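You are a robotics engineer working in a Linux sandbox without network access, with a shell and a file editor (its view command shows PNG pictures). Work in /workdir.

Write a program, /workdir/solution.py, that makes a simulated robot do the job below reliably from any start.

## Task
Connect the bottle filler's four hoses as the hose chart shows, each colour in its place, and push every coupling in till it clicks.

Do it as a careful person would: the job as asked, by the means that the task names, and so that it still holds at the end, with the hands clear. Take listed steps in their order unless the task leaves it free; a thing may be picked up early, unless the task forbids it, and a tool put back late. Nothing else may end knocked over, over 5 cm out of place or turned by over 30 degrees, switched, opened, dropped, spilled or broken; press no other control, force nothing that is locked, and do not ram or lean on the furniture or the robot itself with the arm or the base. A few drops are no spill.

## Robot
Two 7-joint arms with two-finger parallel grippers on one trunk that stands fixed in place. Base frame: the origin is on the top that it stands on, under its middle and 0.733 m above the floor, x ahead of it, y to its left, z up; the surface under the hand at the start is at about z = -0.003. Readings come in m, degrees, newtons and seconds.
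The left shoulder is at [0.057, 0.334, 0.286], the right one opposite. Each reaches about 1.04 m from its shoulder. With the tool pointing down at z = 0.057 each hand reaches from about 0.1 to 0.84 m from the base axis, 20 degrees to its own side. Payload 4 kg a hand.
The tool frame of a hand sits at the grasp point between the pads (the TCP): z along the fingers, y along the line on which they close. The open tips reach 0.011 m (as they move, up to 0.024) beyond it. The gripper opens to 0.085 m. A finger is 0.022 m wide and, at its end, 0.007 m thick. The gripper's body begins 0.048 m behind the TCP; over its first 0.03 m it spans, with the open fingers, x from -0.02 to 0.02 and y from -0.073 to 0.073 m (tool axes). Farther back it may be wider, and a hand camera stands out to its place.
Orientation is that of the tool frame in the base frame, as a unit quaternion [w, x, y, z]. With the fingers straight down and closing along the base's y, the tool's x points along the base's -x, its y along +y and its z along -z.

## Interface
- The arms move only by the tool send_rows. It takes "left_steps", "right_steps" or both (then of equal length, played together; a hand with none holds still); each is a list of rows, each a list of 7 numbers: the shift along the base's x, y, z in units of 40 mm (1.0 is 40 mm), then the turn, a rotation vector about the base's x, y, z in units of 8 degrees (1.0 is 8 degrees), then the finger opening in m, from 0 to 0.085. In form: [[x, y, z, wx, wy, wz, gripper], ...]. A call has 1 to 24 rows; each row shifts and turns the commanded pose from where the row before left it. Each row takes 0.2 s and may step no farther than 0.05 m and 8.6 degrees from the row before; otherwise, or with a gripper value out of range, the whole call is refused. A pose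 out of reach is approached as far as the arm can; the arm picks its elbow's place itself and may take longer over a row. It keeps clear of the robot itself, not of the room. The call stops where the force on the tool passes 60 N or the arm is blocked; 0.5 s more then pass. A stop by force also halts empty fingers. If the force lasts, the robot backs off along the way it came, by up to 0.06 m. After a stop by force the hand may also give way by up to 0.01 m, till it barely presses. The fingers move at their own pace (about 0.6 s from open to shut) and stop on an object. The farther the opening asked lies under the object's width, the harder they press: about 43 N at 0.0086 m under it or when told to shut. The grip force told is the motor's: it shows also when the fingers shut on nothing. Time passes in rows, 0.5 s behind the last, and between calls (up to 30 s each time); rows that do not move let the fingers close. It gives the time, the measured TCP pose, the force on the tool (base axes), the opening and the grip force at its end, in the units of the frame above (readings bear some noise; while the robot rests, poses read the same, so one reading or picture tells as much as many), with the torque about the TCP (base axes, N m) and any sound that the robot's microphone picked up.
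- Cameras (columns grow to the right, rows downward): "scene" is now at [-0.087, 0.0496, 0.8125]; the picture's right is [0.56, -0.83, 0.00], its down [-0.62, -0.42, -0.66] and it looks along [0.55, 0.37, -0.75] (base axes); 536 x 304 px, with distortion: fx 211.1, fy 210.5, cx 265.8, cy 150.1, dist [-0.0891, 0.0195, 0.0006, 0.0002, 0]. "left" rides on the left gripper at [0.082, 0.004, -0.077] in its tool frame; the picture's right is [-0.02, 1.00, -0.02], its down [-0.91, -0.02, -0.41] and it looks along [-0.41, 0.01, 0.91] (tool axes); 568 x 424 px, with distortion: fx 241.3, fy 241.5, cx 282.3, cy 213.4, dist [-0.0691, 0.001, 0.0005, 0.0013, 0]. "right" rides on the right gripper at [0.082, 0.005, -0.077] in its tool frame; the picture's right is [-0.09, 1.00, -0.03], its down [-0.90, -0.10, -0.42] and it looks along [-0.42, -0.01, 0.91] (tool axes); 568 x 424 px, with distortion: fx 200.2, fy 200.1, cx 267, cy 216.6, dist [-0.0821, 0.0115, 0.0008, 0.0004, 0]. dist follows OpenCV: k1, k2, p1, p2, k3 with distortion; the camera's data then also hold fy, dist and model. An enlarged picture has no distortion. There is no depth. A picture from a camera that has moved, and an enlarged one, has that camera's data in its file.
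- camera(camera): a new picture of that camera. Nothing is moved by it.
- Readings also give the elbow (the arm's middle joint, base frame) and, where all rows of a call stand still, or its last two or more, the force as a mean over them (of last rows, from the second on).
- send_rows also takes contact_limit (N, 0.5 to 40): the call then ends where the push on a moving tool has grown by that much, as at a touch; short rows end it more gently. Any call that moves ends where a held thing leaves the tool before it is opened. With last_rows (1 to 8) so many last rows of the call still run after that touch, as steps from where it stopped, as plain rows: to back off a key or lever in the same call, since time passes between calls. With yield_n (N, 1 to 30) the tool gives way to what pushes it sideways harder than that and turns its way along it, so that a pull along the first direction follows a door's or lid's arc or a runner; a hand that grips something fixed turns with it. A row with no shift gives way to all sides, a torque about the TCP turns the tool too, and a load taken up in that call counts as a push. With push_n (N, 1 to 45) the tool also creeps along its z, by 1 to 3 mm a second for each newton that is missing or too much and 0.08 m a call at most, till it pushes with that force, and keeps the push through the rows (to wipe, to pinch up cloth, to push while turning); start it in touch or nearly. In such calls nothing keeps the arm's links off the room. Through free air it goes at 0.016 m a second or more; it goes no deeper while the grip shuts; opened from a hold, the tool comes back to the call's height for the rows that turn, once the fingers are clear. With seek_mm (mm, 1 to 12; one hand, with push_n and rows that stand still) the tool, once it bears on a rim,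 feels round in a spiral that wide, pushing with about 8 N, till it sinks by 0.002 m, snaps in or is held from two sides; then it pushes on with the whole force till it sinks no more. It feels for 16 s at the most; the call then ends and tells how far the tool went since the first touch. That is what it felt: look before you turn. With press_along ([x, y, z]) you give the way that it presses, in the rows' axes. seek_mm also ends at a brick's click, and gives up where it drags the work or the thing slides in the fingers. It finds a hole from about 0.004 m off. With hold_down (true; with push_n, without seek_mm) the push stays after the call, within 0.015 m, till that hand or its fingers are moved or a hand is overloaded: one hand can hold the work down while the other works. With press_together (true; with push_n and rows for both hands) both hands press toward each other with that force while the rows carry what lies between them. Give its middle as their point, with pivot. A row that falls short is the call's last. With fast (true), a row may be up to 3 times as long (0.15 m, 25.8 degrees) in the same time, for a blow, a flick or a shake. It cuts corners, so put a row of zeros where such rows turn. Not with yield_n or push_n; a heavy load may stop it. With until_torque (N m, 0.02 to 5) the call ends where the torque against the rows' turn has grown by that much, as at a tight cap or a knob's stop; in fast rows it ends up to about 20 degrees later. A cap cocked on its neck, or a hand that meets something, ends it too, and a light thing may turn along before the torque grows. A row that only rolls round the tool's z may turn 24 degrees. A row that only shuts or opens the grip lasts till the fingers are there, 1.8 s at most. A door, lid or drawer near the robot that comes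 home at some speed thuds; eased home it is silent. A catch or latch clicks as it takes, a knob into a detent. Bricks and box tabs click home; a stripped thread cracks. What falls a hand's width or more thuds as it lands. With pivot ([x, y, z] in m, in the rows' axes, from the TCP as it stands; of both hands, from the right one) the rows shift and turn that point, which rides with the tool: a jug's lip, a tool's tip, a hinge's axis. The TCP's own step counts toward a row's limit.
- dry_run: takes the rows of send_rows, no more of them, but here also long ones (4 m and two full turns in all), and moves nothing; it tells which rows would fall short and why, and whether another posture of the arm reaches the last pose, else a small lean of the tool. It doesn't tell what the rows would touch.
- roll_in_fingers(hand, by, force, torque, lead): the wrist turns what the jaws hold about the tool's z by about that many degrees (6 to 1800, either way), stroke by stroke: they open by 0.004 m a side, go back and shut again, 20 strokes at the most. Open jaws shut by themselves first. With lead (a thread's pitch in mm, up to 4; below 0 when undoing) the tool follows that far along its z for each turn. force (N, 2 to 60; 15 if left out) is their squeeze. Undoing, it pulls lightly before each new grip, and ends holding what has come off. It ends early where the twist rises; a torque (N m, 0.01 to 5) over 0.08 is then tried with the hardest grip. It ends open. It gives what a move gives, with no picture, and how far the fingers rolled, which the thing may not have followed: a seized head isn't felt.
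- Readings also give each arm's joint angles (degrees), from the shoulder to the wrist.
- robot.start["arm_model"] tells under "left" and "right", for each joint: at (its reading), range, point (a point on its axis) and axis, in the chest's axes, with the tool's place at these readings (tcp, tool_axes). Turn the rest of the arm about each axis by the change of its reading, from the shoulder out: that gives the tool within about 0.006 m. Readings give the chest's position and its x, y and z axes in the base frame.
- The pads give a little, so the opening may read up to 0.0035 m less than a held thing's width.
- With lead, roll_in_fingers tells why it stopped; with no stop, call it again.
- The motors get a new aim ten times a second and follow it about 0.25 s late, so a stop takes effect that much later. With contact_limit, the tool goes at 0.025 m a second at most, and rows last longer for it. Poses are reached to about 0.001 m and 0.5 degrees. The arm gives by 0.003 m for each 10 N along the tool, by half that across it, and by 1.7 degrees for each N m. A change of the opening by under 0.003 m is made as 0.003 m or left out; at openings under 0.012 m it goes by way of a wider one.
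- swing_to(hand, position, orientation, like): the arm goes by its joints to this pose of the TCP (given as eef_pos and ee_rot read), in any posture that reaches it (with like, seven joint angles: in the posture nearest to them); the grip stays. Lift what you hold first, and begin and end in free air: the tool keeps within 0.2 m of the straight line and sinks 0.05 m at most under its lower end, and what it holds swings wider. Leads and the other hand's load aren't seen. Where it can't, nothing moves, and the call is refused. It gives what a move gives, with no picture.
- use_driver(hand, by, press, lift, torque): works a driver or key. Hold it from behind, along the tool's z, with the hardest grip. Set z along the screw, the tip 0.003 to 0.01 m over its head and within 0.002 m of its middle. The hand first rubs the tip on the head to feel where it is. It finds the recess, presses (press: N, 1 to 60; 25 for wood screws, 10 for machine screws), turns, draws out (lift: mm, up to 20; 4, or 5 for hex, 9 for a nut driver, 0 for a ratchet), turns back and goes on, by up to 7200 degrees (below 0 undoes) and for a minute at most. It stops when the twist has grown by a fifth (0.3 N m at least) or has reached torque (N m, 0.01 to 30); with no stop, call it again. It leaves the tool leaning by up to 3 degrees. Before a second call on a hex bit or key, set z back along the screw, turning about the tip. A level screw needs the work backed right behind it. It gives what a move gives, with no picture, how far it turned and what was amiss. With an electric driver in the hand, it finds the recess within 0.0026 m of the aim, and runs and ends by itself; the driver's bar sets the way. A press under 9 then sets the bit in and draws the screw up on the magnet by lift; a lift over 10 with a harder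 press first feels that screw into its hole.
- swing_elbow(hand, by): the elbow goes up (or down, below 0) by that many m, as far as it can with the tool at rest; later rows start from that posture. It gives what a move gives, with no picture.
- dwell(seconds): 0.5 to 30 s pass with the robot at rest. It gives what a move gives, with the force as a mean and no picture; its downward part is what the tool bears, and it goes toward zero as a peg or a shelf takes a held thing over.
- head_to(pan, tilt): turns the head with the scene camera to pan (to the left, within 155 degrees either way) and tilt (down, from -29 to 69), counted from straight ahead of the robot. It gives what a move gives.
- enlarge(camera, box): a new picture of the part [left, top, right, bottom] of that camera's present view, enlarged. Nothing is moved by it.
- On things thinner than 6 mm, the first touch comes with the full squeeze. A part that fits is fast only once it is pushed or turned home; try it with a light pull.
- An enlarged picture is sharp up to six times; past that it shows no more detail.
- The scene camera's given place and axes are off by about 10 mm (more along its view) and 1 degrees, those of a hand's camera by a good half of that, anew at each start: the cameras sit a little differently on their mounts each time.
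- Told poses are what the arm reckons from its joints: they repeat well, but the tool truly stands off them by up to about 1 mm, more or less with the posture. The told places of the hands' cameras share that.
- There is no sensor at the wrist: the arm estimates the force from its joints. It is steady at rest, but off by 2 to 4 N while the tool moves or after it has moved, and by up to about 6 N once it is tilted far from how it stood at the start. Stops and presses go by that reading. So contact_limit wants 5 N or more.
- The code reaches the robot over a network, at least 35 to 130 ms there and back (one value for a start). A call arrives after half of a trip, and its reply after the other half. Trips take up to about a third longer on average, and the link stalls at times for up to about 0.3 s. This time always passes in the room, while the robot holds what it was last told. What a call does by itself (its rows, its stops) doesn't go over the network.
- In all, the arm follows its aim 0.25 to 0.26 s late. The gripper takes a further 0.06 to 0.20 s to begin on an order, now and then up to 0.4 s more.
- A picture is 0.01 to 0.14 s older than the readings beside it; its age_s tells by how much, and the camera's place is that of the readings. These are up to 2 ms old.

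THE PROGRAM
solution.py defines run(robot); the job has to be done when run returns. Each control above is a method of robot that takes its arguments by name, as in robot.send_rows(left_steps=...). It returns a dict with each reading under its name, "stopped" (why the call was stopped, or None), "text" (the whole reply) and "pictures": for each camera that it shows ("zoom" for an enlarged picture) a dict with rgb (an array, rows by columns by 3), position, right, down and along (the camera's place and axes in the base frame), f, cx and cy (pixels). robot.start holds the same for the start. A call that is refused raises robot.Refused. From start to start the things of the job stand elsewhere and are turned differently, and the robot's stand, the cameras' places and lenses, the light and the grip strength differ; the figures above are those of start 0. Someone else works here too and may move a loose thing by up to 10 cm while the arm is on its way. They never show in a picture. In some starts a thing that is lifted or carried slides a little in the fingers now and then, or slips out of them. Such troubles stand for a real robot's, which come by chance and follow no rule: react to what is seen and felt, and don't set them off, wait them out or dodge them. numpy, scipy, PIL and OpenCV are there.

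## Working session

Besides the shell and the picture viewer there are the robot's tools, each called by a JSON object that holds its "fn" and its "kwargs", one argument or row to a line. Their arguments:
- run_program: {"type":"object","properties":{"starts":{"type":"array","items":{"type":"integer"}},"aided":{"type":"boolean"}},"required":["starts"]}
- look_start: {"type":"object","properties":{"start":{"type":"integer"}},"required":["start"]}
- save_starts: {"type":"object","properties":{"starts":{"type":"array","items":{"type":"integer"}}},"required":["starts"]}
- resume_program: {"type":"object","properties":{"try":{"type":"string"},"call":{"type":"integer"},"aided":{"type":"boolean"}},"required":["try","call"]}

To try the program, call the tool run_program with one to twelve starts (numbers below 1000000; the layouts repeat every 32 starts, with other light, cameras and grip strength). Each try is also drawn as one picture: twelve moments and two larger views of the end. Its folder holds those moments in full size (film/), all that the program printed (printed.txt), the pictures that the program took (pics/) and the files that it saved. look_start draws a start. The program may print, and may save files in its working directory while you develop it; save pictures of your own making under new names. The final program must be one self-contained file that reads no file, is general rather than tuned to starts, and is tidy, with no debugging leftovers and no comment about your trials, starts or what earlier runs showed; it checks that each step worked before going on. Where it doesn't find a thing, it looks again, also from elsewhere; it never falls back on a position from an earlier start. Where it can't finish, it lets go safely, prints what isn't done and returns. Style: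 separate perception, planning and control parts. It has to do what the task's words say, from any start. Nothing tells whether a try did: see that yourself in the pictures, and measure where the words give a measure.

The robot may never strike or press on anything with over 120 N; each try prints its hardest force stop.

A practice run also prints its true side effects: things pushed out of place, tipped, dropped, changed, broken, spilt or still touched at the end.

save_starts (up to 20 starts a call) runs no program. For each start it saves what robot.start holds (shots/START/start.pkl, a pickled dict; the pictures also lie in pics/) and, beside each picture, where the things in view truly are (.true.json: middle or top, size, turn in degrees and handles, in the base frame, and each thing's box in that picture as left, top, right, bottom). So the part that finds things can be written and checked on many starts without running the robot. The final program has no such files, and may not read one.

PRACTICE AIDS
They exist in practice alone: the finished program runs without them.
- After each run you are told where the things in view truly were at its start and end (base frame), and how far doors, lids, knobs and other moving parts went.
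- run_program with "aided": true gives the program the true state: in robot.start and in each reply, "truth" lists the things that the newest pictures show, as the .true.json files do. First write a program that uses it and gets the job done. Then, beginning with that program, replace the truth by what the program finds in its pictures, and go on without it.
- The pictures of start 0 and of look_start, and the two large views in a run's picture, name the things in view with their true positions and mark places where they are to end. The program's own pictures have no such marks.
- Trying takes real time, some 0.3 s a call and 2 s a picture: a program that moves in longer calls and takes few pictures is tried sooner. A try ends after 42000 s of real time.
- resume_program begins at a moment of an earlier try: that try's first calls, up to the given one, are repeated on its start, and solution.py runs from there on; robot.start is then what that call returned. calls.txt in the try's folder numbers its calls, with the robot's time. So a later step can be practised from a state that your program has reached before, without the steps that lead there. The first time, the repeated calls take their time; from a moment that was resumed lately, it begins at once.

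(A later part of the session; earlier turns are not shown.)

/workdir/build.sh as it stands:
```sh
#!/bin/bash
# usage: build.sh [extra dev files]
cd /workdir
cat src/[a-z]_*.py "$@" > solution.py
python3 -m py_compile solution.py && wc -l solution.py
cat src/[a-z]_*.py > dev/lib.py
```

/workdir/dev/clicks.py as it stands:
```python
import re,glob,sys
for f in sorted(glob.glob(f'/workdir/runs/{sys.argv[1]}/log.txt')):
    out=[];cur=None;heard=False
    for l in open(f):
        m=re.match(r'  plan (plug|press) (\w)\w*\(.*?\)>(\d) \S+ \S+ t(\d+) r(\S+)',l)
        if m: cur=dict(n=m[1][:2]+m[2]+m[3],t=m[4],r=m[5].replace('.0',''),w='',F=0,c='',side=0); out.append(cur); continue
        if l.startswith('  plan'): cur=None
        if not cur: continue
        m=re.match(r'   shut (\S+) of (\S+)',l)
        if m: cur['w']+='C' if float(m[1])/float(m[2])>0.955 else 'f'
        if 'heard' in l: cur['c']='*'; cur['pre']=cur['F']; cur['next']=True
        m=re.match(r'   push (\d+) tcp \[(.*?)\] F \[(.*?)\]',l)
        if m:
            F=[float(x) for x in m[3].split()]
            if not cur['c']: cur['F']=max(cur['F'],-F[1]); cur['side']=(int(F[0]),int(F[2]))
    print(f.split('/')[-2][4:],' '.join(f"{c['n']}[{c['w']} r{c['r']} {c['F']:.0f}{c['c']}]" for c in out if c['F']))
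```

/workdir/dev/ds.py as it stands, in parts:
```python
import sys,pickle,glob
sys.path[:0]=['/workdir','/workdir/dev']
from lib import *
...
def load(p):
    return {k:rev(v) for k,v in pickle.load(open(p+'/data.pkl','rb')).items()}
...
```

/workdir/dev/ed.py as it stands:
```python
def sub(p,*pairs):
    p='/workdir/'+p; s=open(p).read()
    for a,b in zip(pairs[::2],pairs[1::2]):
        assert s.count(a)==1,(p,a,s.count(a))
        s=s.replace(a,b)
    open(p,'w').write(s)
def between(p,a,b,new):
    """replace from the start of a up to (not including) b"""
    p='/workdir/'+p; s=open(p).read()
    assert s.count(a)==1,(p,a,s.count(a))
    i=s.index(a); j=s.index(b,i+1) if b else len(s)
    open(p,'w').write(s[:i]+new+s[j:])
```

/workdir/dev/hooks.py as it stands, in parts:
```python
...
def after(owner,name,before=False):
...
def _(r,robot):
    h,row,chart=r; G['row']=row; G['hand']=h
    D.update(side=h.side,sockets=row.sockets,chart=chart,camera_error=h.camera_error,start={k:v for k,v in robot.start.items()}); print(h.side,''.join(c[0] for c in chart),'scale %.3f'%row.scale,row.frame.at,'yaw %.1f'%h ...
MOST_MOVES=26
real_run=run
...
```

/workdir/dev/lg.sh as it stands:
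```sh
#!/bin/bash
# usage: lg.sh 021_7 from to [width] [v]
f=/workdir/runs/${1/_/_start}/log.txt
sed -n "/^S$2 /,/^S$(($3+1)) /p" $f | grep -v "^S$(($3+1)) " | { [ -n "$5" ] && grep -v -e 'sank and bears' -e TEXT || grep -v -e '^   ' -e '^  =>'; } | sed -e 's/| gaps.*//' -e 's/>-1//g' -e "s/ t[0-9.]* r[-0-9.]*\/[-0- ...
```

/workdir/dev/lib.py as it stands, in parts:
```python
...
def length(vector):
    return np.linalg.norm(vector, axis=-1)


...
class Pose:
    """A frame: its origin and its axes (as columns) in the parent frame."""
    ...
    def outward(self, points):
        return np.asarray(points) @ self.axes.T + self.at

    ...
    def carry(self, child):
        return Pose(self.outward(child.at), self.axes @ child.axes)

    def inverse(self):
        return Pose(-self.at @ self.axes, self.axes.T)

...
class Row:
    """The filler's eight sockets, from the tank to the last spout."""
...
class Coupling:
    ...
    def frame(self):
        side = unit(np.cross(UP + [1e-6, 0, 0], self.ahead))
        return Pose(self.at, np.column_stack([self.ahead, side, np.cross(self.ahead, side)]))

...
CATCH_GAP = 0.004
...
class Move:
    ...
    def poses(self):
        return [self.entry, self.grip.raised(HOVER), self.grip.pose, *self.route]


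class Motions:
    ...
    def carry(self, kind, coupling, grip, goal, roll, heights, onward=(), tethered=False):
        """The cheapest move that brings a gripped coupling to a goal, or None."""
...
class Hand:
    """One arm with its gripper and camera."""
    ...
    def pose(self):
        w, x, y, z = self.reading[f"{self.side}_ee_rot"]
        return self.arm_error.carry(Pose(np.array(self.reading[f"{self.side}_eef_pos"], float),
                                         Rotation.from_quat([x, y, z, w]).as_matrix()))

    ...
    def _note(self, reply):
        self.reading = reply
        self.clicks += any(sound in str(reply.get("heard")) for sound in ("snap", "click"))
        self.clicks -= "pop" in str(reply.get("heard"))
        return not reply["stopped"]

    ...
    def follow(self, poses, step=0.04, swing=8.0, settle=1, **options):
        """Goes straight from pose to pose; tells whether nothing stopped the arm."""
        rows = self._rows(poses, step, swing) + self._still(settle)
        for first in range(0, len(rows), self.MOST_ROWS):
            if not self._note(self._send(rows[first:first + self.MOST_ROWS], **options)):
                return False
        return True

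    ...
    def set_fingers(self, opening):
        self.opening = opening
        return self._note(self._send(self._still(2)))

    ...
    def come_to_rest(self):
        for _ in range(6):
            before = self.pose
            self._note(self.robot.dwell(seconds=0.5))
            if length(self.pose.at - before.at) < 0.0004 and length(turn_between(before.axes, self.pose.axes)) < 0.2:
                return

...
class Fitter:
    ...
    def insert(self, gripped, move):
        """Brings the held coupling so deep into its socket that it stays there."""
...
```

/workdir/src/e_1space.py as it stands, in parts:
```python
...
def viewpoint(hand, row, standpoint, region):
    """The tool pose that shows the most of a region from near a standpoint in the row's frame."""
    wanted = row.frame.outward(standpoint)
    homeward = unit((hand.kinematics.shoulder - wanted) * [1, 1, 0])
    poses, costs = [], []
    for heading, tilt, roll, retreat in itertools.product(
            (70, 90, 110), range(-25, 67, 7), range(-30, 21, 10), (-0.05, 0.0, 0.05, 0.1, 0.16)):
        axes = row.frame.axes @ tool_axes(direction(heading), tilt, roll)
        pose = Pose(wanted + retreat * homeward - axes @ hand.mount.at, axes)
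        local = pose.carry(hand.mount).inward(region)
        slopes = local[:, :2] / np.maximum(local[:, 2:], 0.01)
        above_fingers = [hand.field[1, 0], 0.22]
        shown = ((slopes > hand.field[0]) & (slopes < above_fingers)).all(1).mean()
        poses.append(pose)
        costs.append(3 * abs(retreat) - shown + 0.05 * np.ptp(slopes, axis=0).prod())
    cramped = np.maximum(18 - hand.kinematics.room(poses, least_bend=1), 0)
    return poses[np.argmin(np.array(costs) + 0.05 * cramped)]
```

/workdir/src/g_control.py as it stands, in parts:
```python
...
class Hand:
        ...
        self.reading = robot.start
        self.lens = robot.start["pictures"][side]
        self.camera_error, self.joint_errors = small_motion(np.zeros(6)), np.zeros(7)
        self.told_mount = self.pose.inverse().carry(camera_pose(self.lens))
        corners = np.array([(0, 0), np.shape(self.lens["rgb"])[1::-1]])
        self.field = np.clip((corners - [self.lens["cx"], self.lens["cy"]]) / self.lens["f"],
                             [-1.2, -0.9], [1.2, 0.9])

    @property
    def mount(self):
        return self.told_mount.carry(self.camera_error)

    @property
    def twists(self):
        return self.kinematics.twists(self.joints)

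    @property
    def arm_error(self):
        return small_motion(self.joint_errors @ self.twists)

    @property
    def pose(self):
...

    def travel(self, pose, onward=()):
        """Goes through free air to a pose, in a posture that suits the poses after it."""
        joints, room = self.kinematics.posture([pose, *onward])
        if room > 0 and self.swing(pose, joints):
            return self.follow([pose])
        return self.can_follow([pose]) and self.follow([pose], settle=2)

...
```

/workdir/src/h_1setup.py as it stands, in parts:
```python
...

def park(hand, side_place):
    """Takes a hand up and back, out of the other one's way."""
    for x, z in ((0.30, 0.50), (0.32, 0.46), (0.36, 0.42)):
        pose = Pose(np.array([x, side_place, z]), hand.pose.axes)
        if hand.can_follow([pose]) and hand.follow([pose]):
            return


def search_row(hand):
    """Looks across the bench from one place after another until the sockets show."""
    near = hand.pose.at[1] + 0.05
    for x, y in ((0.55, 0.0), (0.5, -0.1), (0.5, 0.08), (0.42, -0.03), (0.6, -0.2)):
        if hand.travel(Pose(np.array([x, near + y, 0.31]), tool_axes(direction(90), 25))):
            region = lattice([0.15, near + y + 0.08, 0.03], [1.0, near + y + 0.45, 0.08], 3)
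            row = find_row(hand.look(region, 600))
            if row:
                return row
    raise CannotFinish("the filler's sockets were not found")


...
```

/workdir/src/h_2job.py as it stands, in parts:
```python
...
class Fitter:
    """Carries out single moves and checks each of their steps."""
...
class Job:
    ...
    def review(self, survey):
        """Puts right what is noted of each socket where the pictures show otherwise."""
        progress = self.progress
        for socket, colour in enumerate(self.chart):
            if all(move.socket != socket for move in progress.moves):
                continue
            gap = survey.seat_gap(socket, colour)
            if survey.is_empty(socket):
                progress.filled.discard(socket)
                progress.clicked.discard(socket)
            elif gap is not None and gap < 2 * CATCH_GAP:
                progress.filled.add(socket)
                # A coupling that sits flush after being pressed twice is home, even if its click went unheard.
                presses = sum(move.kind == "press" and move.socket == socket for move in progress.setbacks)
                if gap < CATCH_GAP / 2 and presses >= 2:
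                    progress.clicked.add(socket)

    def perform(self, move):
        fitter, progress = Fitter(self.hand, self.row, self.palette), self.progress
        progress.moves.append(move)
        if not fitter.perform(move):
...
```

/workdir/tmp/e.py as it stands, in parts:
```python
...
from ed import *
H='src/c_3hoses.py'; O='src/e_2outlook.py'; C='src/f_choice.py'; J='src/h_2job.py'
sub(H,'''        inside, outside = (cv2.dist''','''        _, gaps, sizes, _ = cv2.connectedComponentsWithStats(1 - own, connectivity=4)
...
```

View /workdir/tmp/a.png

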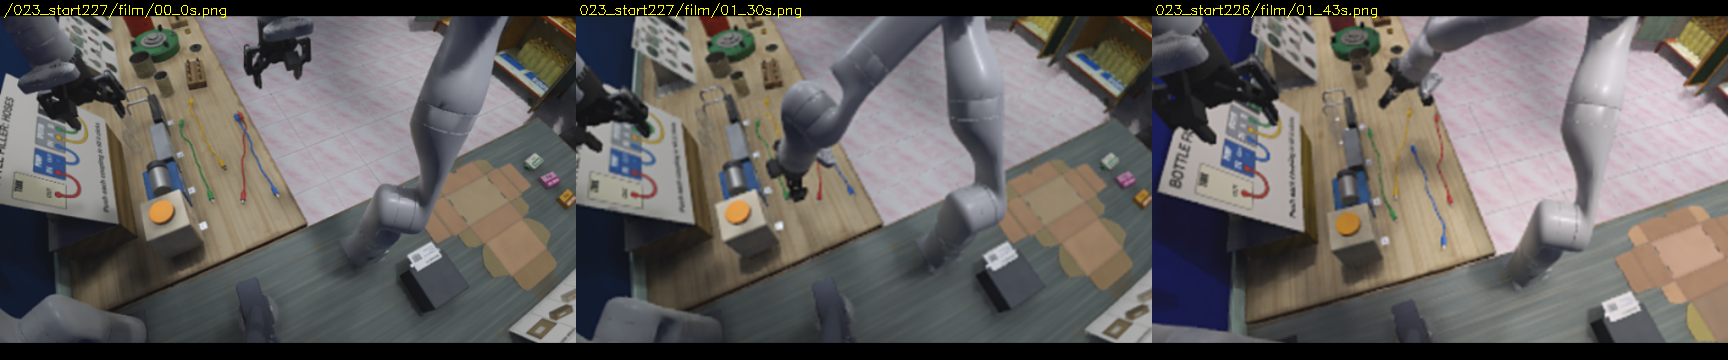

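```bash
cd /workdir && cat > tmp/parktest.py <<'E'

def run(robot):
    h=Hand(robot,'left'); e=lambda:np.round(h.reading['left_elbow'][:2],3).tolist()
    out=[e()]
    h._note(robot.swing_elbow(hand='left',by=0.1)); out+=[e(),h.reading['stopped']]
    sh=h.kinematics.shoulder; y=h.pose.at[1]+0.08
    goal=np.array([sh[0]+np.sqrt(0.43**2-(y-sh[1])**2),y,0.52]); a=h.pose
    for s in (0.33,0.66,1):
        h.follow([Pose(a.at+(goal-a.at)*s,a.axes)]); out+=[e()]
    open('log.txt','w').write(f"{out} {h.pose.at} {h.joints} {h.reading['stopped']}\n")
E
./build.sh tmp/parktest.py; python3 - <<'E'
import pickle,glob,json,numpy as np
for d in sorted(glob.glob('/workdir/shots/*'),key=lambda d:int(d.split('/')[-1])):
    s=pickle.load(open(d+'/start.pkl','rb'))
    T=[t for f in glob.glob(d+'/pics/*.true.json') for t in (lambda j: j if isinstance(j,list) else j.get('things',[]))(json.load(open(f))) if 'chart' in t['name']]
    cy=T[0]['centre'][1] if T else np.nan
    print(d.split('/')[-1],'e%.2f h%.2f c%.2f'%(s['left_elbow'][1],s['left_eef_pos'][1],cy),end=' | ')
E
```

```text
1923 solution.py
0 e0.43 h0.23 c0.46 | 1 e0.50 h0.23 c0.47 | 2 e0.26 h0.07 c0.26 | 3 e0.33 h0.16 c0.39 | 4 e0.29 h0.10 c0.35 | 5 e0.33 h0.17 c0.38 | 6 e0.32 h0.14 c0.40 | 7 e0.33 h0.15 c0.38 | 8 e0.31 h0.12 c0.38 | 9 e0.31 h0.10 c0.35 | 10 e0.33 h0.15 c0.37 | 11 e0.39 h0.20 c0.38 | 12 e0.32 h0.11 c0.36 | 13 e0.34 h0.19 c0.40 | 14 e0.34 h0.20 c0.42 | 15 e0.35 h0.20 c0.36 | 16 e0.27 h0.07 c0.31 | 17 e0.50 h0.32 c0.47 | 18 e0.28 h0.07 c0.29 | 19 e0.33 h0.14 c0.39 | 20 e0.29 h0.09 c0.29 | 21 e0.34 h0.17 c0.32 | 22 e0.27 h0.08 c0.24 | 23 e0.33 h0.17 c0.39 | 24 e0.30 h0.11 c0.39 | 25 e0.33 h0.13 c0.39 | 26 e0.33 h0.13 c0.35 | 27 e0.29 h0.09 c0.30 | 28 e0.35 h0.16 c0.38 | 29 e0.31 h0.48 c0.67 | 30 e0.33 h0.14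 c0.33 | 31 e0.30 h0.08 c0.35 | 32 e0.44 h0.21 c0.46 | 33 e0.50 h0.23 c0.47 | 51 e0.33 h0.13 c0.39 | 61 e0.29 h0.45 c0.67 | 64 e0.53 h0.25 c0.46 | 83 e0.36 h0.16 c0.39 | 93 e0.33 h0.48 c0.67 | 1003 e0.35 h0.18 c0.38 | 
```

{"fn": "run_program", "kwargs": {
  "starts": [227,226,0],
  "aided": true
}}

```text
start 227: the program ran to its end; ended at 6 s after 4 calls; force stops 0; side effects: none; picture: runs/024_start227/film.png
truly, at the start (base frame, m): red hose middle [0.516, -0.109, 0.004]; red hose coupling middle [0.343, -0.058, 0.005], turned 70.0 degrees; red hose coupling middle [0.688, -0.144, 0.007], turned -90.0 degrees; blue hose middle [0.506, -0.143, 0.003]; blue hose coupling middle [0.327, -0.16, 0.005], turned 96.0 degrees; blue hose coupling middle [0.686, -0.128, 0.005], turned -73.0 degrees; yellow hose middle [0.664, 0.012, 0.002]; yellow hose coupling middle [0.488, -0.025, 0.005], turned -77.0 degrees; yellow hose coupling middle [0.841, 0.024, 0.005], turned 76.0 degrees; green hose middle [0.559, 0.062, 0.002]; green hose coupling middle [0.38, 0.039, 0.005], turned -86.0 degrees; green hose coupling middle [0.735, 0.079, 0.005], turned 79.0 degrees; hose chart middle [0.514, 0.388, 0.248], turned 5.0 degrees; small empty bottle middle [0.663, 0.255, 0.052], turned -170.0 degrees
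truly, at the end (base frame, m): red hose middle [0.516, -0.109, 0.004]; red hose coupling middle [0.343, -0.058, 0.005], turned 70.0 degrees; red hose coupling middle [0.688, -0.144, 0.007], turned -90.0 degrees; blue hose middle [0.506, -0.143, 0.003]; blue hose coupling middle [0.327, -0.16, 0.005], turned 96.0 degrees; blue hose coupling middle [0.686, -0.128, 0.005], turned -73.0 degrees; yellow hose middle [0.664, 0.012, 0.002]; yellow hose coupling middle [0.488, -0.025, 0.005], turned -77.0 degrees; yellow hose coupling middle [0.841, 0.024, 0.005], turned 76.0 degrees; green hose middle [0.559, 0.062, 0.002]; green hose coupling middle [0.38, 0.039, 0.005], turned -86.0 degrees; green hose coupling middle [0.735, 0.079, 0.005], turned 79.0 degrees; hose chart middle [0.514, 0.388, 0.248], turned 5.0 degrees

start 226: the program ran to its end; ended at 5 s after 4 calls; force stops 0; side effects: none; picture: runs/024_start226/film.png
truly, at the start (base frame, m): red hose middle [0.503, -0.26, 0.002]; red hose coupling middle [0.329, -0.222, 0.005], turned 81.0 degrees; red hose coupling middle [0.675, -0.307, 0.005], turned -105.0 degrees; blue hose middle [0.387, -0.176, 0.002]; blue hose coupling middle [0.211, -0.154, 0.005], turned 66.0 degrees; blue hose coupling middle [0.566, -0.181, 0.005], turned -93.0 degrees; yellow hose middle [0.58, -0.141, 0.002]; yellow hose coupling middle [0.415, -0.074, 0.005], turned -110.0 degrees; yellow hose coupling middle [0.74, -0.222, 0.005], turned 64.0 degrees; green hose middle [0.519, -0.048, 0.002]; green hose coupling middle [0.341, -0.046, 0.005], turned -82.0 degrees; green hose coupling middle [0.697, -0.057, 0.005], turned 88.0 degrees; hose chart middle [0.545, 0.263, 0.256], turned -5.0 degrees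; small empty bottle middle [0.693, 0.052, 0.053], turned -169.0 degrees
truly, at the end (base frame, m): red hose middle [0.503, -0.26, 0.002]; red hose coupling middle [0.329, -0.222, 0.005], turned 81.0 degrees; red hose coupling middle [0.675, -0.307, 0.005], turned -105.0 degrees; blue hose middle [0.387, -0.176, 0.002]; blue hose coupling middle [0.211, -0.154, 0.005], turned 66.0 degrees; blue hose coupling middle [0.566, -0.181, 0.005], turned -93.0 degrees; yellow hose middle [0.58, -0.141, 0.002]; yellow hose coupling middle [0.415, -0.074, 0.005], turned -110.0 degrees; yellow hose coupling middle [0.74, -0.222, 0.005], turned 64.0 degrees; green hose middle [0.519, -0.048, 0.002]; green hose coupling middle [0.341, -0.046, 0.005], turned -82.0 degrees; green hose coupling middle [0.697, -0.057, 0.005], turned 88.0 degrees; hose chart middle [0.545, 0.263, 0.256], turned -5.0 degrees

start 0: the program ran to its end; ended at 6 s after 4 calls; force stops 0; side effects: none; picture: runs/024_start0/film.png
truly, at the start (base frame, m): red hose middle [0.508, -0.047, 0.002]; red hose coupling middle [0.329, -0.034, 0.006], turned 90.0 degrees; red hose coupling middle [0.688, -0.066, 0.006], turned -96.0 degrees; blue hose middle [0.538, 0.018, 0.002]; blue hose coupling middle [0.357, 0.035, 0.006], turned 82.0 degrees; blue hose coupling middle [0.718, 0.025, 0.006], turned -86.0 degrees; yellow hose middle [0.698, 0.161, 0.003]; yellow hose coupling middle [0.517, 0.151, 0.005], turned -89.0 degrees; green hose middle [0.412, 0.109, 0.002]; green hose coupling middle [0.232, 0.089, 0.006], turned -84.0 degrees; green hose coupling middle [0.593, 0.119, 0.006], turned 92.0 degrees; hose chart middle [0.514, 0.464, 0.261], turned 0.0 degrees
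truly, at the end (base frame, m): red hose middle [0.508, -0.047, 0.002]; red hose coupling middle [0.329, -0.034, 0.006], turned 90.0 degrees; red hose coupling middle [0.688, -0.066, 0.006], turned -96.0 degrees; blue hose middle [0.538, 0.018, 0.002]; blue hose coupling middle [0.357, 0.035, 0.006], turned 82.0 degrees; blue hose coupling middle [0.718, 0.025, 0.006], turned -86.0 degrees; yellow hose middle [0.698, 0.161, 0.003]; yellow hose coupling middle [0.517, 0.151, 0.005], turned -89.0 degrees; green hose middle [0.412, 0.109, 0.002]; green hose coupling middle [0.232, 0.089, 0.006], turned -84.0 degrees; green hose coupling middle [0.593, 0.119, 0.006], turned 92.0 degrees; hose chart middle [0.514, 0.464, 0.261], turned 0.0 degrees
```

```bash
cd /workdir && cat runs/024*/log.txt
```

```text
[[0.158, 0.426], [0.124, 0.379], None, [0.153, 0.392], [0.188, 0.4], [0.209, 0.336]] [0.4888 0.3077 0.5212] [ -0.2  20.8  -6.6  40.6   2.9 117.6 175.4] None
[[0.22, 0.251], [0.221, 0.251], None, [0.211, 0.263], [0.206, 0.272], [0.199, 0.265]] [0.4393 0.1253 0.5157] [ 27.2  21.4  -2.   40.7   0.8 117.9 151.3] None
[[0.198, 0.411], [0.133, 0.319], None, [0.148, 0.321], [0.172, 0.322], [0.209, 0.315]] [0.484  0.2679 0.5168] [  7.8  20.8  -0.8  41.3   0.2 117.6 171.6] None
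```

```bash
cd /workdir && sed -i 's/0.43\*\*2/0.34**2/; s/0.52\]/0.50]/; s/(0.33,0.66,1)/(0.25,0.5,0.75,1)/' tmp/parktest.py && ./build.sh tmp/parktest.py
```

```text
1923 solution.py
```

{"fn": "run_program", "kwargs": {
  "starts": [11,15,64,21],
  "aided": true
}}

```text
start 11: the program ran to its end; ended at 6 s after 5 calls; force stops 0; side effects: none; picture: runs/025_start11/film.png
truly, at the start (base frame, m): red hose middle [0.548, -0.08, 0.0]; red hose coupling middle [0.376, -0.128, 0.003], turned -77.0 degrees; red hose coupling middle [0.727, -0.059, 0.003], turned 94.0 degrees; blue hose middle [0.429, 0.031, 0.0]; blue hose coupling middle [0.262, -0.038, 0.002], turned -67.0 degrees; blue hose coupling middle [0.593, 0.105, 0.002], turned 114.0 degrees; yellow hose middle [0.653, 0.016, -0.001]; yellow hose coupling middle [0.473, -0.002, 0.003], turned -95.0 degrees; yellow hose coupling middle [0.829, 0.051, 0.003], turned 149.0 degrees; green hose middle [0.507, -0.033, 0.0]; green hose coupling middle [0.344, -0.096, 0.003], turned -56.0 degrees; green hose coupling middle [0.684, -0.018, 0.003], turned 82.0 degrees; hose chart middle [0.517, 0.377, 0.25], turned 4.0 degrees; small empty bottle middle [0.685, 0.219, 0.048], turned 157.0 degrees
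truly, at the end (base frame, m): red hose middle [0.548, -0.08, 0.0]; red hose coupling middle [0.376, -0.128, 0.003], turned -77.0 degrees; red hose coupling middle [0.727, -0.059, 0.003], turned 94.0 degrees; blue hose middle [0.429, 0.031, 0.0]; blue hose coupling middle [0.262, -0.038, 0.002], turned -67.0 degrees; blue hose coupling middle [0.593, 0.105, 0.002], turned 114.0 degrees; yellow hose middle [0.653, 0.016, -0.001]; yellow hose coupling middle [0.473, -0.002, 0.003], turned -95.0 degrees; yellow hose coupling middle [0.829, 0.051, 0.003], turned 149.0 degrees; green hose middle [0.507, -0.033, 0.0]; green hose coupling middle [0.344, -0.096, 0.003], turned -56.0 degrees; green hose coupling middle [0.684, -0.018, 0.003], turned 82.0 degrees; hose chart middle [0.517, 0.377, 0.25], turned 4.0 degrees

start 15: the program ran to its end; ended at 6 s after 5 calls; force stops 0; side effects: none; picture: runs/025_start15/film.png
truly, at the start (base frame, m): red hose middle [0.424, -0.153, 0.005]; red hose coupling middle [0.245, -0.142, 0.008], turned 89.0 degrees; red hose coupling middle [0.6, -0.191, 0.008], turned -112.0 degrees; blue hose middle [0.518, -0.096, 0.005]; blue hose coupling middle [0.342, -0.075, 0.008], turned 81.0 degrees; blue hose coupling middle [0.691, -0.137, 0.008], turned -102.0 degrees; yellow hose middle [0.49, 0.04, 0.006]; yellow hose coupling middle [0.319, 0.095, 0.008], turned -105.0 degrees; yellow hose coupling middle [0.664, -0.008, 0.01], turned 58.0 degrees; green hose middle [0.504, -0.01, 0.006]; green hose coupling middle [0.326, -0.023, 0.008], turned -99.0 degrees; green hose coupling middle [0.677, 0.037, 0.009], turned 56.0 degrees; hose chart middle [0.528, 0.357, 0.254], turned -4.0 degrees; small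 empty bottle middle [0.74, 0.22, 0.056], turned 156.0 degrees
truly, at the end (base frame, m): red hose middle [0.424, -0.153, 0.005]; red hose coupling middle [0.245, -0.142, 0.008], turned 89.0 degrees; red hose coupling middle [0.6, -0.191, 0.008], turned -112.0 degrees; blue hose middle [0.518, -0.096, 0.005]; blue hose coupling middle [0.342, -0.075, 0.008], turned 81.0 degrees; blue hose coupling middle [0.691, -0.137, 0.008], turned -102.0 degrees; yellow hose middle [0.49, 0.04, 0.006]; yellow hose coupling middle [0.319, 0.095, 0.008], turned -105.0 degrees; yellow hose coupling middle [0.664, -0.008, 0.01], turned 58.0 degrees; green hose middle [0.504, -0.01, 0.006]; green hose coupling middle [0.326, -0.023, 0.008], turned -99.0 degrees; green hose coupling middle [0.677, 0.037, 0.009], turned 56.0 degrees; hose chart middle [0.528, 0.357, 0.254], turned -4.0 degrees

start 64: the program ran to its end; ended at 7 s after 5 calls; force stops 0; side effects: none; picture: runs/025_start64/film.png
truly, at the start (base frame, m): red hose middle [0.508, -0.047, 0.002]; red hose coupling middle [0.329, -0.034, 0.006], turned 90.0 degrees; red hose coupling middle [0.688, -0.066, 0.006], turned -96.0 degrees; blue hose middle [0.538, 0.018, 0.002]; blue hose coupling middle [0.357, 0.035, 0.006], turned 82.0 degrees; yellow hose middle [0.698, 0.161, 0.003]; yellow hose coupling middle [0.517, 0.151, 0.005], turned -89.0 degrees; green hose middle [0.412, 0.109, 0.002]; green hose coupling middle [0.232, 0.089, 0.006], turned -84.0 degrees; green hose coupling middle [0.593, 0.119, 0.006], turned 92.0 degrees; hose chart middle [0.514, 0.464, 0.261], turned 0.0 degrees; small empty bottle middle [0.659, 0.33, 0.051], turned 172.0 degrees
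truly, at the end (base frame, m): red hose middle [0.508, -0.047, 0.002]; red hose coupling middle [0.329, -0.034, 0.006], turned 90.0 degrees; red hose coupling middle [0.688, -0.066, 0.006], turned -96.0 degrees; blue hose middle [0.538, 0.018, 0.002]; blue hose coupling middle [0.357, 0.035, 0.006], turned 82.0 degrees; yellow hose middle [0.698, 0.161, 0.003]; yellow hose coupling middle [0.517, 0.151, 0.005], turned -89.0 degrees; green hose middle [0.412, 0.109, 0.002]; green hose coupling middle [0.232, 0.089, 0.006], turned -84.0 degrees; green hose coupling middle [0.593, 0.119, 0.006], turned 92.0 degrees; hose chart middle [0.514, 0.464, 0.261], turned 0.0 degrees

start 21: the program ran to its end; ended at 5 s after 5 calls; force stops 0; side effects: none; picture: runs/025_start21/film.png
truly, at the start (base frame, m): red hose middle [0.439, -0.077, -0.004]; red hose coupling middle [0.268, -0.123, -0.001], turned -72.0 degrees; red hose coupling middle [0.616, -0.053, -0.001], turned 97.0 degrees; blue hose middle [0.539, -0.185, -0.004]; blue hose coupling middle [0.362, -0.162, -0.001], turned 79.0 degrees; blue hose coupling middle [0.715, -0.177, -0.001], turned -80.0 degrees; yellow hose middle [0.501, -0.008, 0.002]; yellow hose coupling middle [0.327, 0.004, -0.001], turned 60.0 degrees; yellow hose coupling middle [0.675, 0.0, 0.0], turned -17.0 degrees; green hose middle [0.595, -0.022, -0.001]; green hose coupling middle [0.419, 0.01, -0.002], turned 75.0 degrees; green hose coupling middle [0.772, -0.054, -0.001], turned -98.0 degrees; hose chart middle [0.58, 0.317, 0.243], turned -6.0 degrees; small empty bottle middle [0.695, 0.148, 0.045], turned 121.0 degrees
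truly, at the end (base frame, m): red hose middle [0.439, -0.077, -0.004]; red hose coupling middle [0.268, -0.123, -0.001], turned -72.0 degrees; red hose coupling middle [0.616, -0.053, -0.001], turned 97.0 degrees; blue hose middle [0.539, -0.185, -0.004]; blue hose coupling middle [0.362, -0.162, -0.001], turned 79.0 degrees; blue hose coupling middle [0.715, -0.177, -0.001], turned -80.0 degrees; yellow hose middle [0.501, -0.008, 0.002]; yellow hose coupling middle [0.327, 0.004, -0.001], turned 60.0 degrees; yellow hose coupling middle [0.675, 0.0, 0.0], turned -17.0 degrees; green hose middle [0.595, -0.022, -0.001]; green hose coupling middle [0.419, 0.01, -0.002], turned 75.0 degrees; green hose coupling middle [0.772, -0.054, -0.001], turned -98.0 degrees; hose chart middle [0.58, 0.317, 0.243], turned -6.0 degrees
```

```bash
cd /workdir && tail runs/025*/log.txt
```

```text
==> runs/025_start11/log.txt <==
[[0.167, 0.388], [0.154, 0.369], None, [0.134, 0.368], [0.12, 0.366], [0.115, 0.366], [0.117, 0.368]] [0.3963 0.2766 0.4999] [-27.7   9.9 -47.4  63.1   7.6 110.2 163.3] None

==> runs/025_start15/log.txt <==
[[0.14, 0.354], [0.14, 0.354], None, [0.123, 0.354], [0.112, 0.353], [0.108, 0.354], [0.11, 0.356]] [0.3967 0.2815 0.4999] [-20.5   8.1 -35.7  63.6   5.  109.6 166.8] None

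==> runs/025_start21/log.txt <==
[[0.163, 0.338], [0.163, 0.338], None, [0.142, 0.342], [0.125, 0.344], [0.114, 0.344], [0.111, 0.345]] [0.3918 0.2519 0.5   ] [-10.3   7.6 -28.9  63.6   3.9 109.6 162.8] None

==> runs/025_start64/log.txt <==
[[0.261, 0.531], [0.118, 0.413], None, [0.112, 0.418], [0.112, 0.425], [0.117, 0.428], [0.129, 0.435]] [0.4004 0.3303 0.4994] [118.1 -18.1  90.5  66.3  19.7 112.2 159.6] None
```

```bash
cd /workdir && python3 - <<'E'
import sys; sys.path.insert(0,'/workdir/dev')
from ed import *
between('src/h_1setup.py','def park(hand, side_place):','def search_row','''def park(hand, side_place):
    """Takes a hand up and back, out of the other one's way, with its elbow kept in and off the wall."""
    hand.raise_elbow()
    start, shoulder = hand.pose, hand.kinematics.shoulder
    ahead = np.sqrt(0.34 ** 2 - min(abs(side_place - shoulder[1]), 0.24) ** 2)
    if not hand.follow([Pose(np.array([shoulder[0] + ahead, side_place, 0.5]), start.axes)], step=0.02):
        hand.follow([start], step=0.02)


''')
sub('src/g_control.py','''    def travel(self, pose, onward=()):''','''    def raise_elbow(self):
        try:
            return self._note(self.robot.swing_elbow(hand=self.side, by=0.15))
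        except self.robot.Refused:
            return False

    def travel(self, pose, onward=()):''')
E
./build.sh dev/hooks.py; cd dev; python3 - <<'E'
from ds import *
out=[]
for r in sorted(glob.glob('/workdir/runs/02[023]*')):
    D=pickle.load(open(r+'/data.pkl','rb')); s=D['start']; row=Row(D['sockets'])
    if D['side']=='left': continue
    class R: start=s
    h=Hand(R,'right'); y=s['left_eef_pos'][1]+0.08
    res=[]
    for x in (0.30,0.057+np.sqrt(0.34**2-min(abs(y-0.334),0.24)**2)):
        L=np.array([[x,y,z] for z in np.linspace(0.5,0.8,10)]); m=9
        for S in D['surveys']:
            for v in S:
                t=Pose(v['at'],v['axes']).carry(h.told_mount.inverse())
                P=t.outward(np.array([[0,0,-z] for z in np.linspace(0,0.31,10)]))
                m=min(m,length(P[:,None]-L).min())
        res.append(m)
    out.append('%s %.2f/%.2f'%(r.split('start')[1],*res))
print(' | '.join(out))
E
```

```text
2023 solution.py
10 0.25/0.18 | 11 0.20/0.14 | 12 0.20/0.14 | 13 0.18/0.12 | 14 0.15/0.09 | 15 0.24/0.18 | 8 0.18/0.12 | 9 0.16/0.10 | 16 0.13/0.14 | 20 0.20/0.15 | 21 0.16/0.18 | 22 0.29/0.25 | 24 0.18/0.11 | 25 0.19/0.12 | 26 0.19/0.13 | 27 0.24/0.19 | 28 0.18/0.11 | 30 0.14/0.17 | 31 0.17/0.12 | 7 0.19/0.12 | 224 0.11/0.02 | 225 0.14/0.10 | 226 0.19/0.16 | 227 0.20/0.12 | 228 0.21/0.15 | 229 0.17/0.11 | 230 0.15/0.08 | 241 0.13/0.08 | 243 0.15/0.11 | 247 0.16/0.09 | 30 0.24/0.18
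```

```bash
cd /workdir && python3 - <<'E'
import sys; sys.path.insert(0,'/workdir/dev')
from ed import *
sub('src/h_1setup.py','''    start, shoulder = hand.pose, hand.kinematics.shoulder
    ahead = np.sqrt(0.34 ** 2 - min(abs(side_place - shoulder[1]), 0.24) ** 2)
    if not hand.follow([Pose(np.array([shoulder[0] + ahead, side_place, 0.5]), start.axes)], step=0.02):
''','''    start = hand.pose
    if not hand.follow([Pose(np.array([0.30, side_place, 0.50]), start.axes)], step=0.02):
''')
sub('src/g_control.py','''    @property
    def width(self):''','''    @property
    def other_hand(self):
        return np.array(self.reading["left_eef_pos" if self.side == "right" else "right_eef_pos"], float)

    @property
    def width(self):''')
sub('src/e_1space.py','''        poses.append(pose)
        costs.append(3 * abs(retreat) - shown + 0.05 * np.ptp(slopes, axis=0).prod())
''','''        from_other = length((pose.outward([0, 0, -hand.kinematics.hand]) - hand.other_hand)[:2])
        poses.append(pose)
        costs.append(3 * abs(retreat) - shown + 0.05 * np.ptp(slopes, axis=0).prod() + 5 * max(0.2 - from_other, 0))
''')
sub('dev/hooks.py','MOST_MOVES=26','''@after(None,'park')
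def _(r,h,p): G['park']=G.get('park','')+' elbow %.2f>%.2f'%(h.robot.start[h.side+'_elbow'][1],h.reading[h.side+'_elbow'][1])
MOST_MOVES=26''',"np.degrees(h.joint_errors).round(2))","np.abs(np.degrees(h.joint_errors)).max().round(2),G['park'])")
E
./build.sh dev/hooks.py; dev/lg.sh 023_226 9 9 200 v;  dev/lg.sh 023_225 7 8 200 v; python3 dev/clicks.py '02[23]*' | tail -5
```

```text
2029 solution.py
S9 t669 y(52,-19)h-5 y(16,-22)h-169 g(20,-20)h-170 
  plan plug green(19,-20)>5 c4.7 g4.3 | plug yellow(52,-19)>7 c5.1 g0.0 | shift green(19,-20) c8.3 g4.1[ 22 -25] T5.3 g/y
   close 11 m1.00 d [-0.4  0.7  0. ] dp 0 dh 1 true-found [ 0.9 -1.7 -1. ]
   shut 14.3 of 15.8 [-0. -1.  3.]
   nose 12 6.8 w 14.3 true-guess [2.4 0.  5.8]
   pre 0 tcp [  0.1 -40.7  15.2] F [ 0. -3.  0.] true [  0.5 -23.8  -0.7] w 14.3 M [ 0.15  0.09 -0.04] tilt 24.8 yaw -0.3
   seek 16 tcp [ -0.5 -28.7  16.7] F [  1. -10.   1.] true [  0.6 -12.8   0.3] w 14.3 M [-0.13 -0.13  0.05] tilt 21.5 yaw -0.4
   gap 6.1
   push 20 tcp [ -0.4 -26.   17. ] F [ -4. -19.  -2.] true [  0.4 -10.8   0.3] w 14.3 M [-0.22  0.28  0.28] tilt 21.1 yaw -0.5
   heard snap 728.8
   push 24 tcp [ -0.4 -24.   16.9] F [ -6. -23.  -1.] true [ 0.2 -8.8  0.3] w 14.3 M [-0.47  0.06 -0.01] tilt 20.9 yaw -0.6
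   ease 0 tcp [ -0.5 -24.1  16.2] F [ 2. -5. -8.] true [ 0.2 -8.8  0.3] w 14.3 M [-0.39 -0.02 -0.23] tilt 21.8 yaw -0.5
  => ok [0, 1, 2, 3, 5, 6] [0, 1, 2, 3, 5, 6]
S7 t504 r(28,-23)h-12 r(-6,-16)h168 b(39,-25)h-19 y(26,-20)h-166 
  plan drag yellow(26,-20) c6.8 g0.8[ 34 -26] | drag yellow(26,-20) c7.2 g0.8[ 26 -12] | plug blue(39,-25)>3 c7.8 g0.0 T7.8 b/y
   touch short 1.3
   shut 4.8 of 16.4 [-3. -0.  1.]
  => ok [2, 5, 6, 7] [2, 5, 6, 7]
S8 t551 r(-6,-16)h168 r(28,-23)h-12 b(30,-33,0)h-55p-18 y(33,-29)h-143 
  plan shift yellow(33,-29) c4.2 g0.4[ 28 -25] | plug blue(30,-33,-0)>3 c6.5 g0.4 | plug red(-7,-16)>0 c9.0 g0.0 T6.5 b/r
   close 10 m0.92 d [ 0.6 -0.1 -0. ] dp 0 dh -1 true-found [ 1.1  0.5 -0.7]
   shut 15.6 of 16.4 [-3.  1.  1.]
   STOP stopped in row 3 (right hand): the force on the tool changed by as much as was asked [ 288 -243   40] [-2.5  0.8  2.2]
   touch short 13.9
  => ok [2, 5, 6, 7] [2, 5, 6, 7]
start241 plg6[f r0/-6 21*] plg5[f r0/0 24*] ply7[C r0/-24 20*] plb2[C r-7/0 19*] plb3[f r0/0 24*] plr0[f r0/0 20*] plr1[f r0/0 19*] ply4[f r0/0 19*]
start243 ply7[f r-14/-24 23*] ply4[f r0/0 24*] plg6[f r0/-6 21*] plb2[f r0/0 20*] plr0[f r0/0 20*] plr1[f r0/0 19*]
start247 plg6[C r0/-12 20*] plg5[f r0/0 20*] ply7[f r0/-24 20*] plb3[f r0/0 19*] plr0[C r0/0 19*] ply4[f r0/0 20*]
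start253 plr0[f r0/12 24*] plb2[f r0/0 32] plr1[f r0/0 24*] plg6[f r0/0 23*] plg5[f r-7/0 19*] ply4[f r0/0 20*]
start30 plg6[C r0/-12 24*] plg5[f r14/0 23] ply7[C r0/-30 17*] ply4[f r14/0 20*] plb2[C r0/0 19*] plb3[f r7/0 19*] plr0[C r0/0 28*] plr1[f r0/0 19*]
```

```bash
cd /workdir && python3 - <<'E'
import sys; sys.path.insert(0,'/workdir/dev')
from ed import *
sub('src/h_2job.py','''                    progress.clicked.add(socket)

    def perform''','''                    progress.clicked.add(socket)
                elif gap > 0.6 * CATCH_GAP and self.hand.clicks < len(progress.clicked):
                    progress.clicked.discard(socket)

    def perform''')
E
grep -h '^S[0-9]' runs/023*/log.txt | sed 's/.*gaps//' | tr ' ' '\n' | grep : | grep -v ':-$' | awk -F: '{if($2~/\?/)print "uncl",$0; else {v=$2+0; if(!($1 in lo)||v<lo[$1])lo[$1]=v; if(!($1 in hi)||v>hi[$1])hi[$1]=v}} END{for(k in lo)print k,lo[k],hi[k]}' | sort | tr '\n' ';'
cat > dev/drops.py <<'E'

real_carry=Fitter.carry
def carry(F,route):
    m=G['move']; rng=G.setdefault('rng',np.random.default_rng(int(F.row.frame.at[0]*1e6)))
    G.setdefault('drop_at',set(rng.choice(9,2,replace=False)))
    if m.kind=='plug' and route is m.route:
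        G['carries']=G.get('carries',-1)+1
        if G['carries'] in G['drop_at']:
            k=int(rng.integers(2,10)); real_carry(F,route[:k]); print('   DROP at',k); G.setdefault('hist',[]).append('DROP%d'%k)
            F.hand.set_fingers(0.03); F.hand.come_to_rest(); F.hand.set_fingers(0.0); return False
    return real_carry(F,route)
Fitter.carry=carry
E
./build.sh dev/hooks.py dev/drops.py
```

```text
0 -1.4 1.3;1 -1.3 1.1;3 -1.6 1.7;4 -1.3 1.9;5 -1.3 1.6;6 -1.5 2.3;7 -1.6 2.4;uncl 2:-?;uncl 5:3.9?;uncl 5:4.1?;2043 solution.py
```

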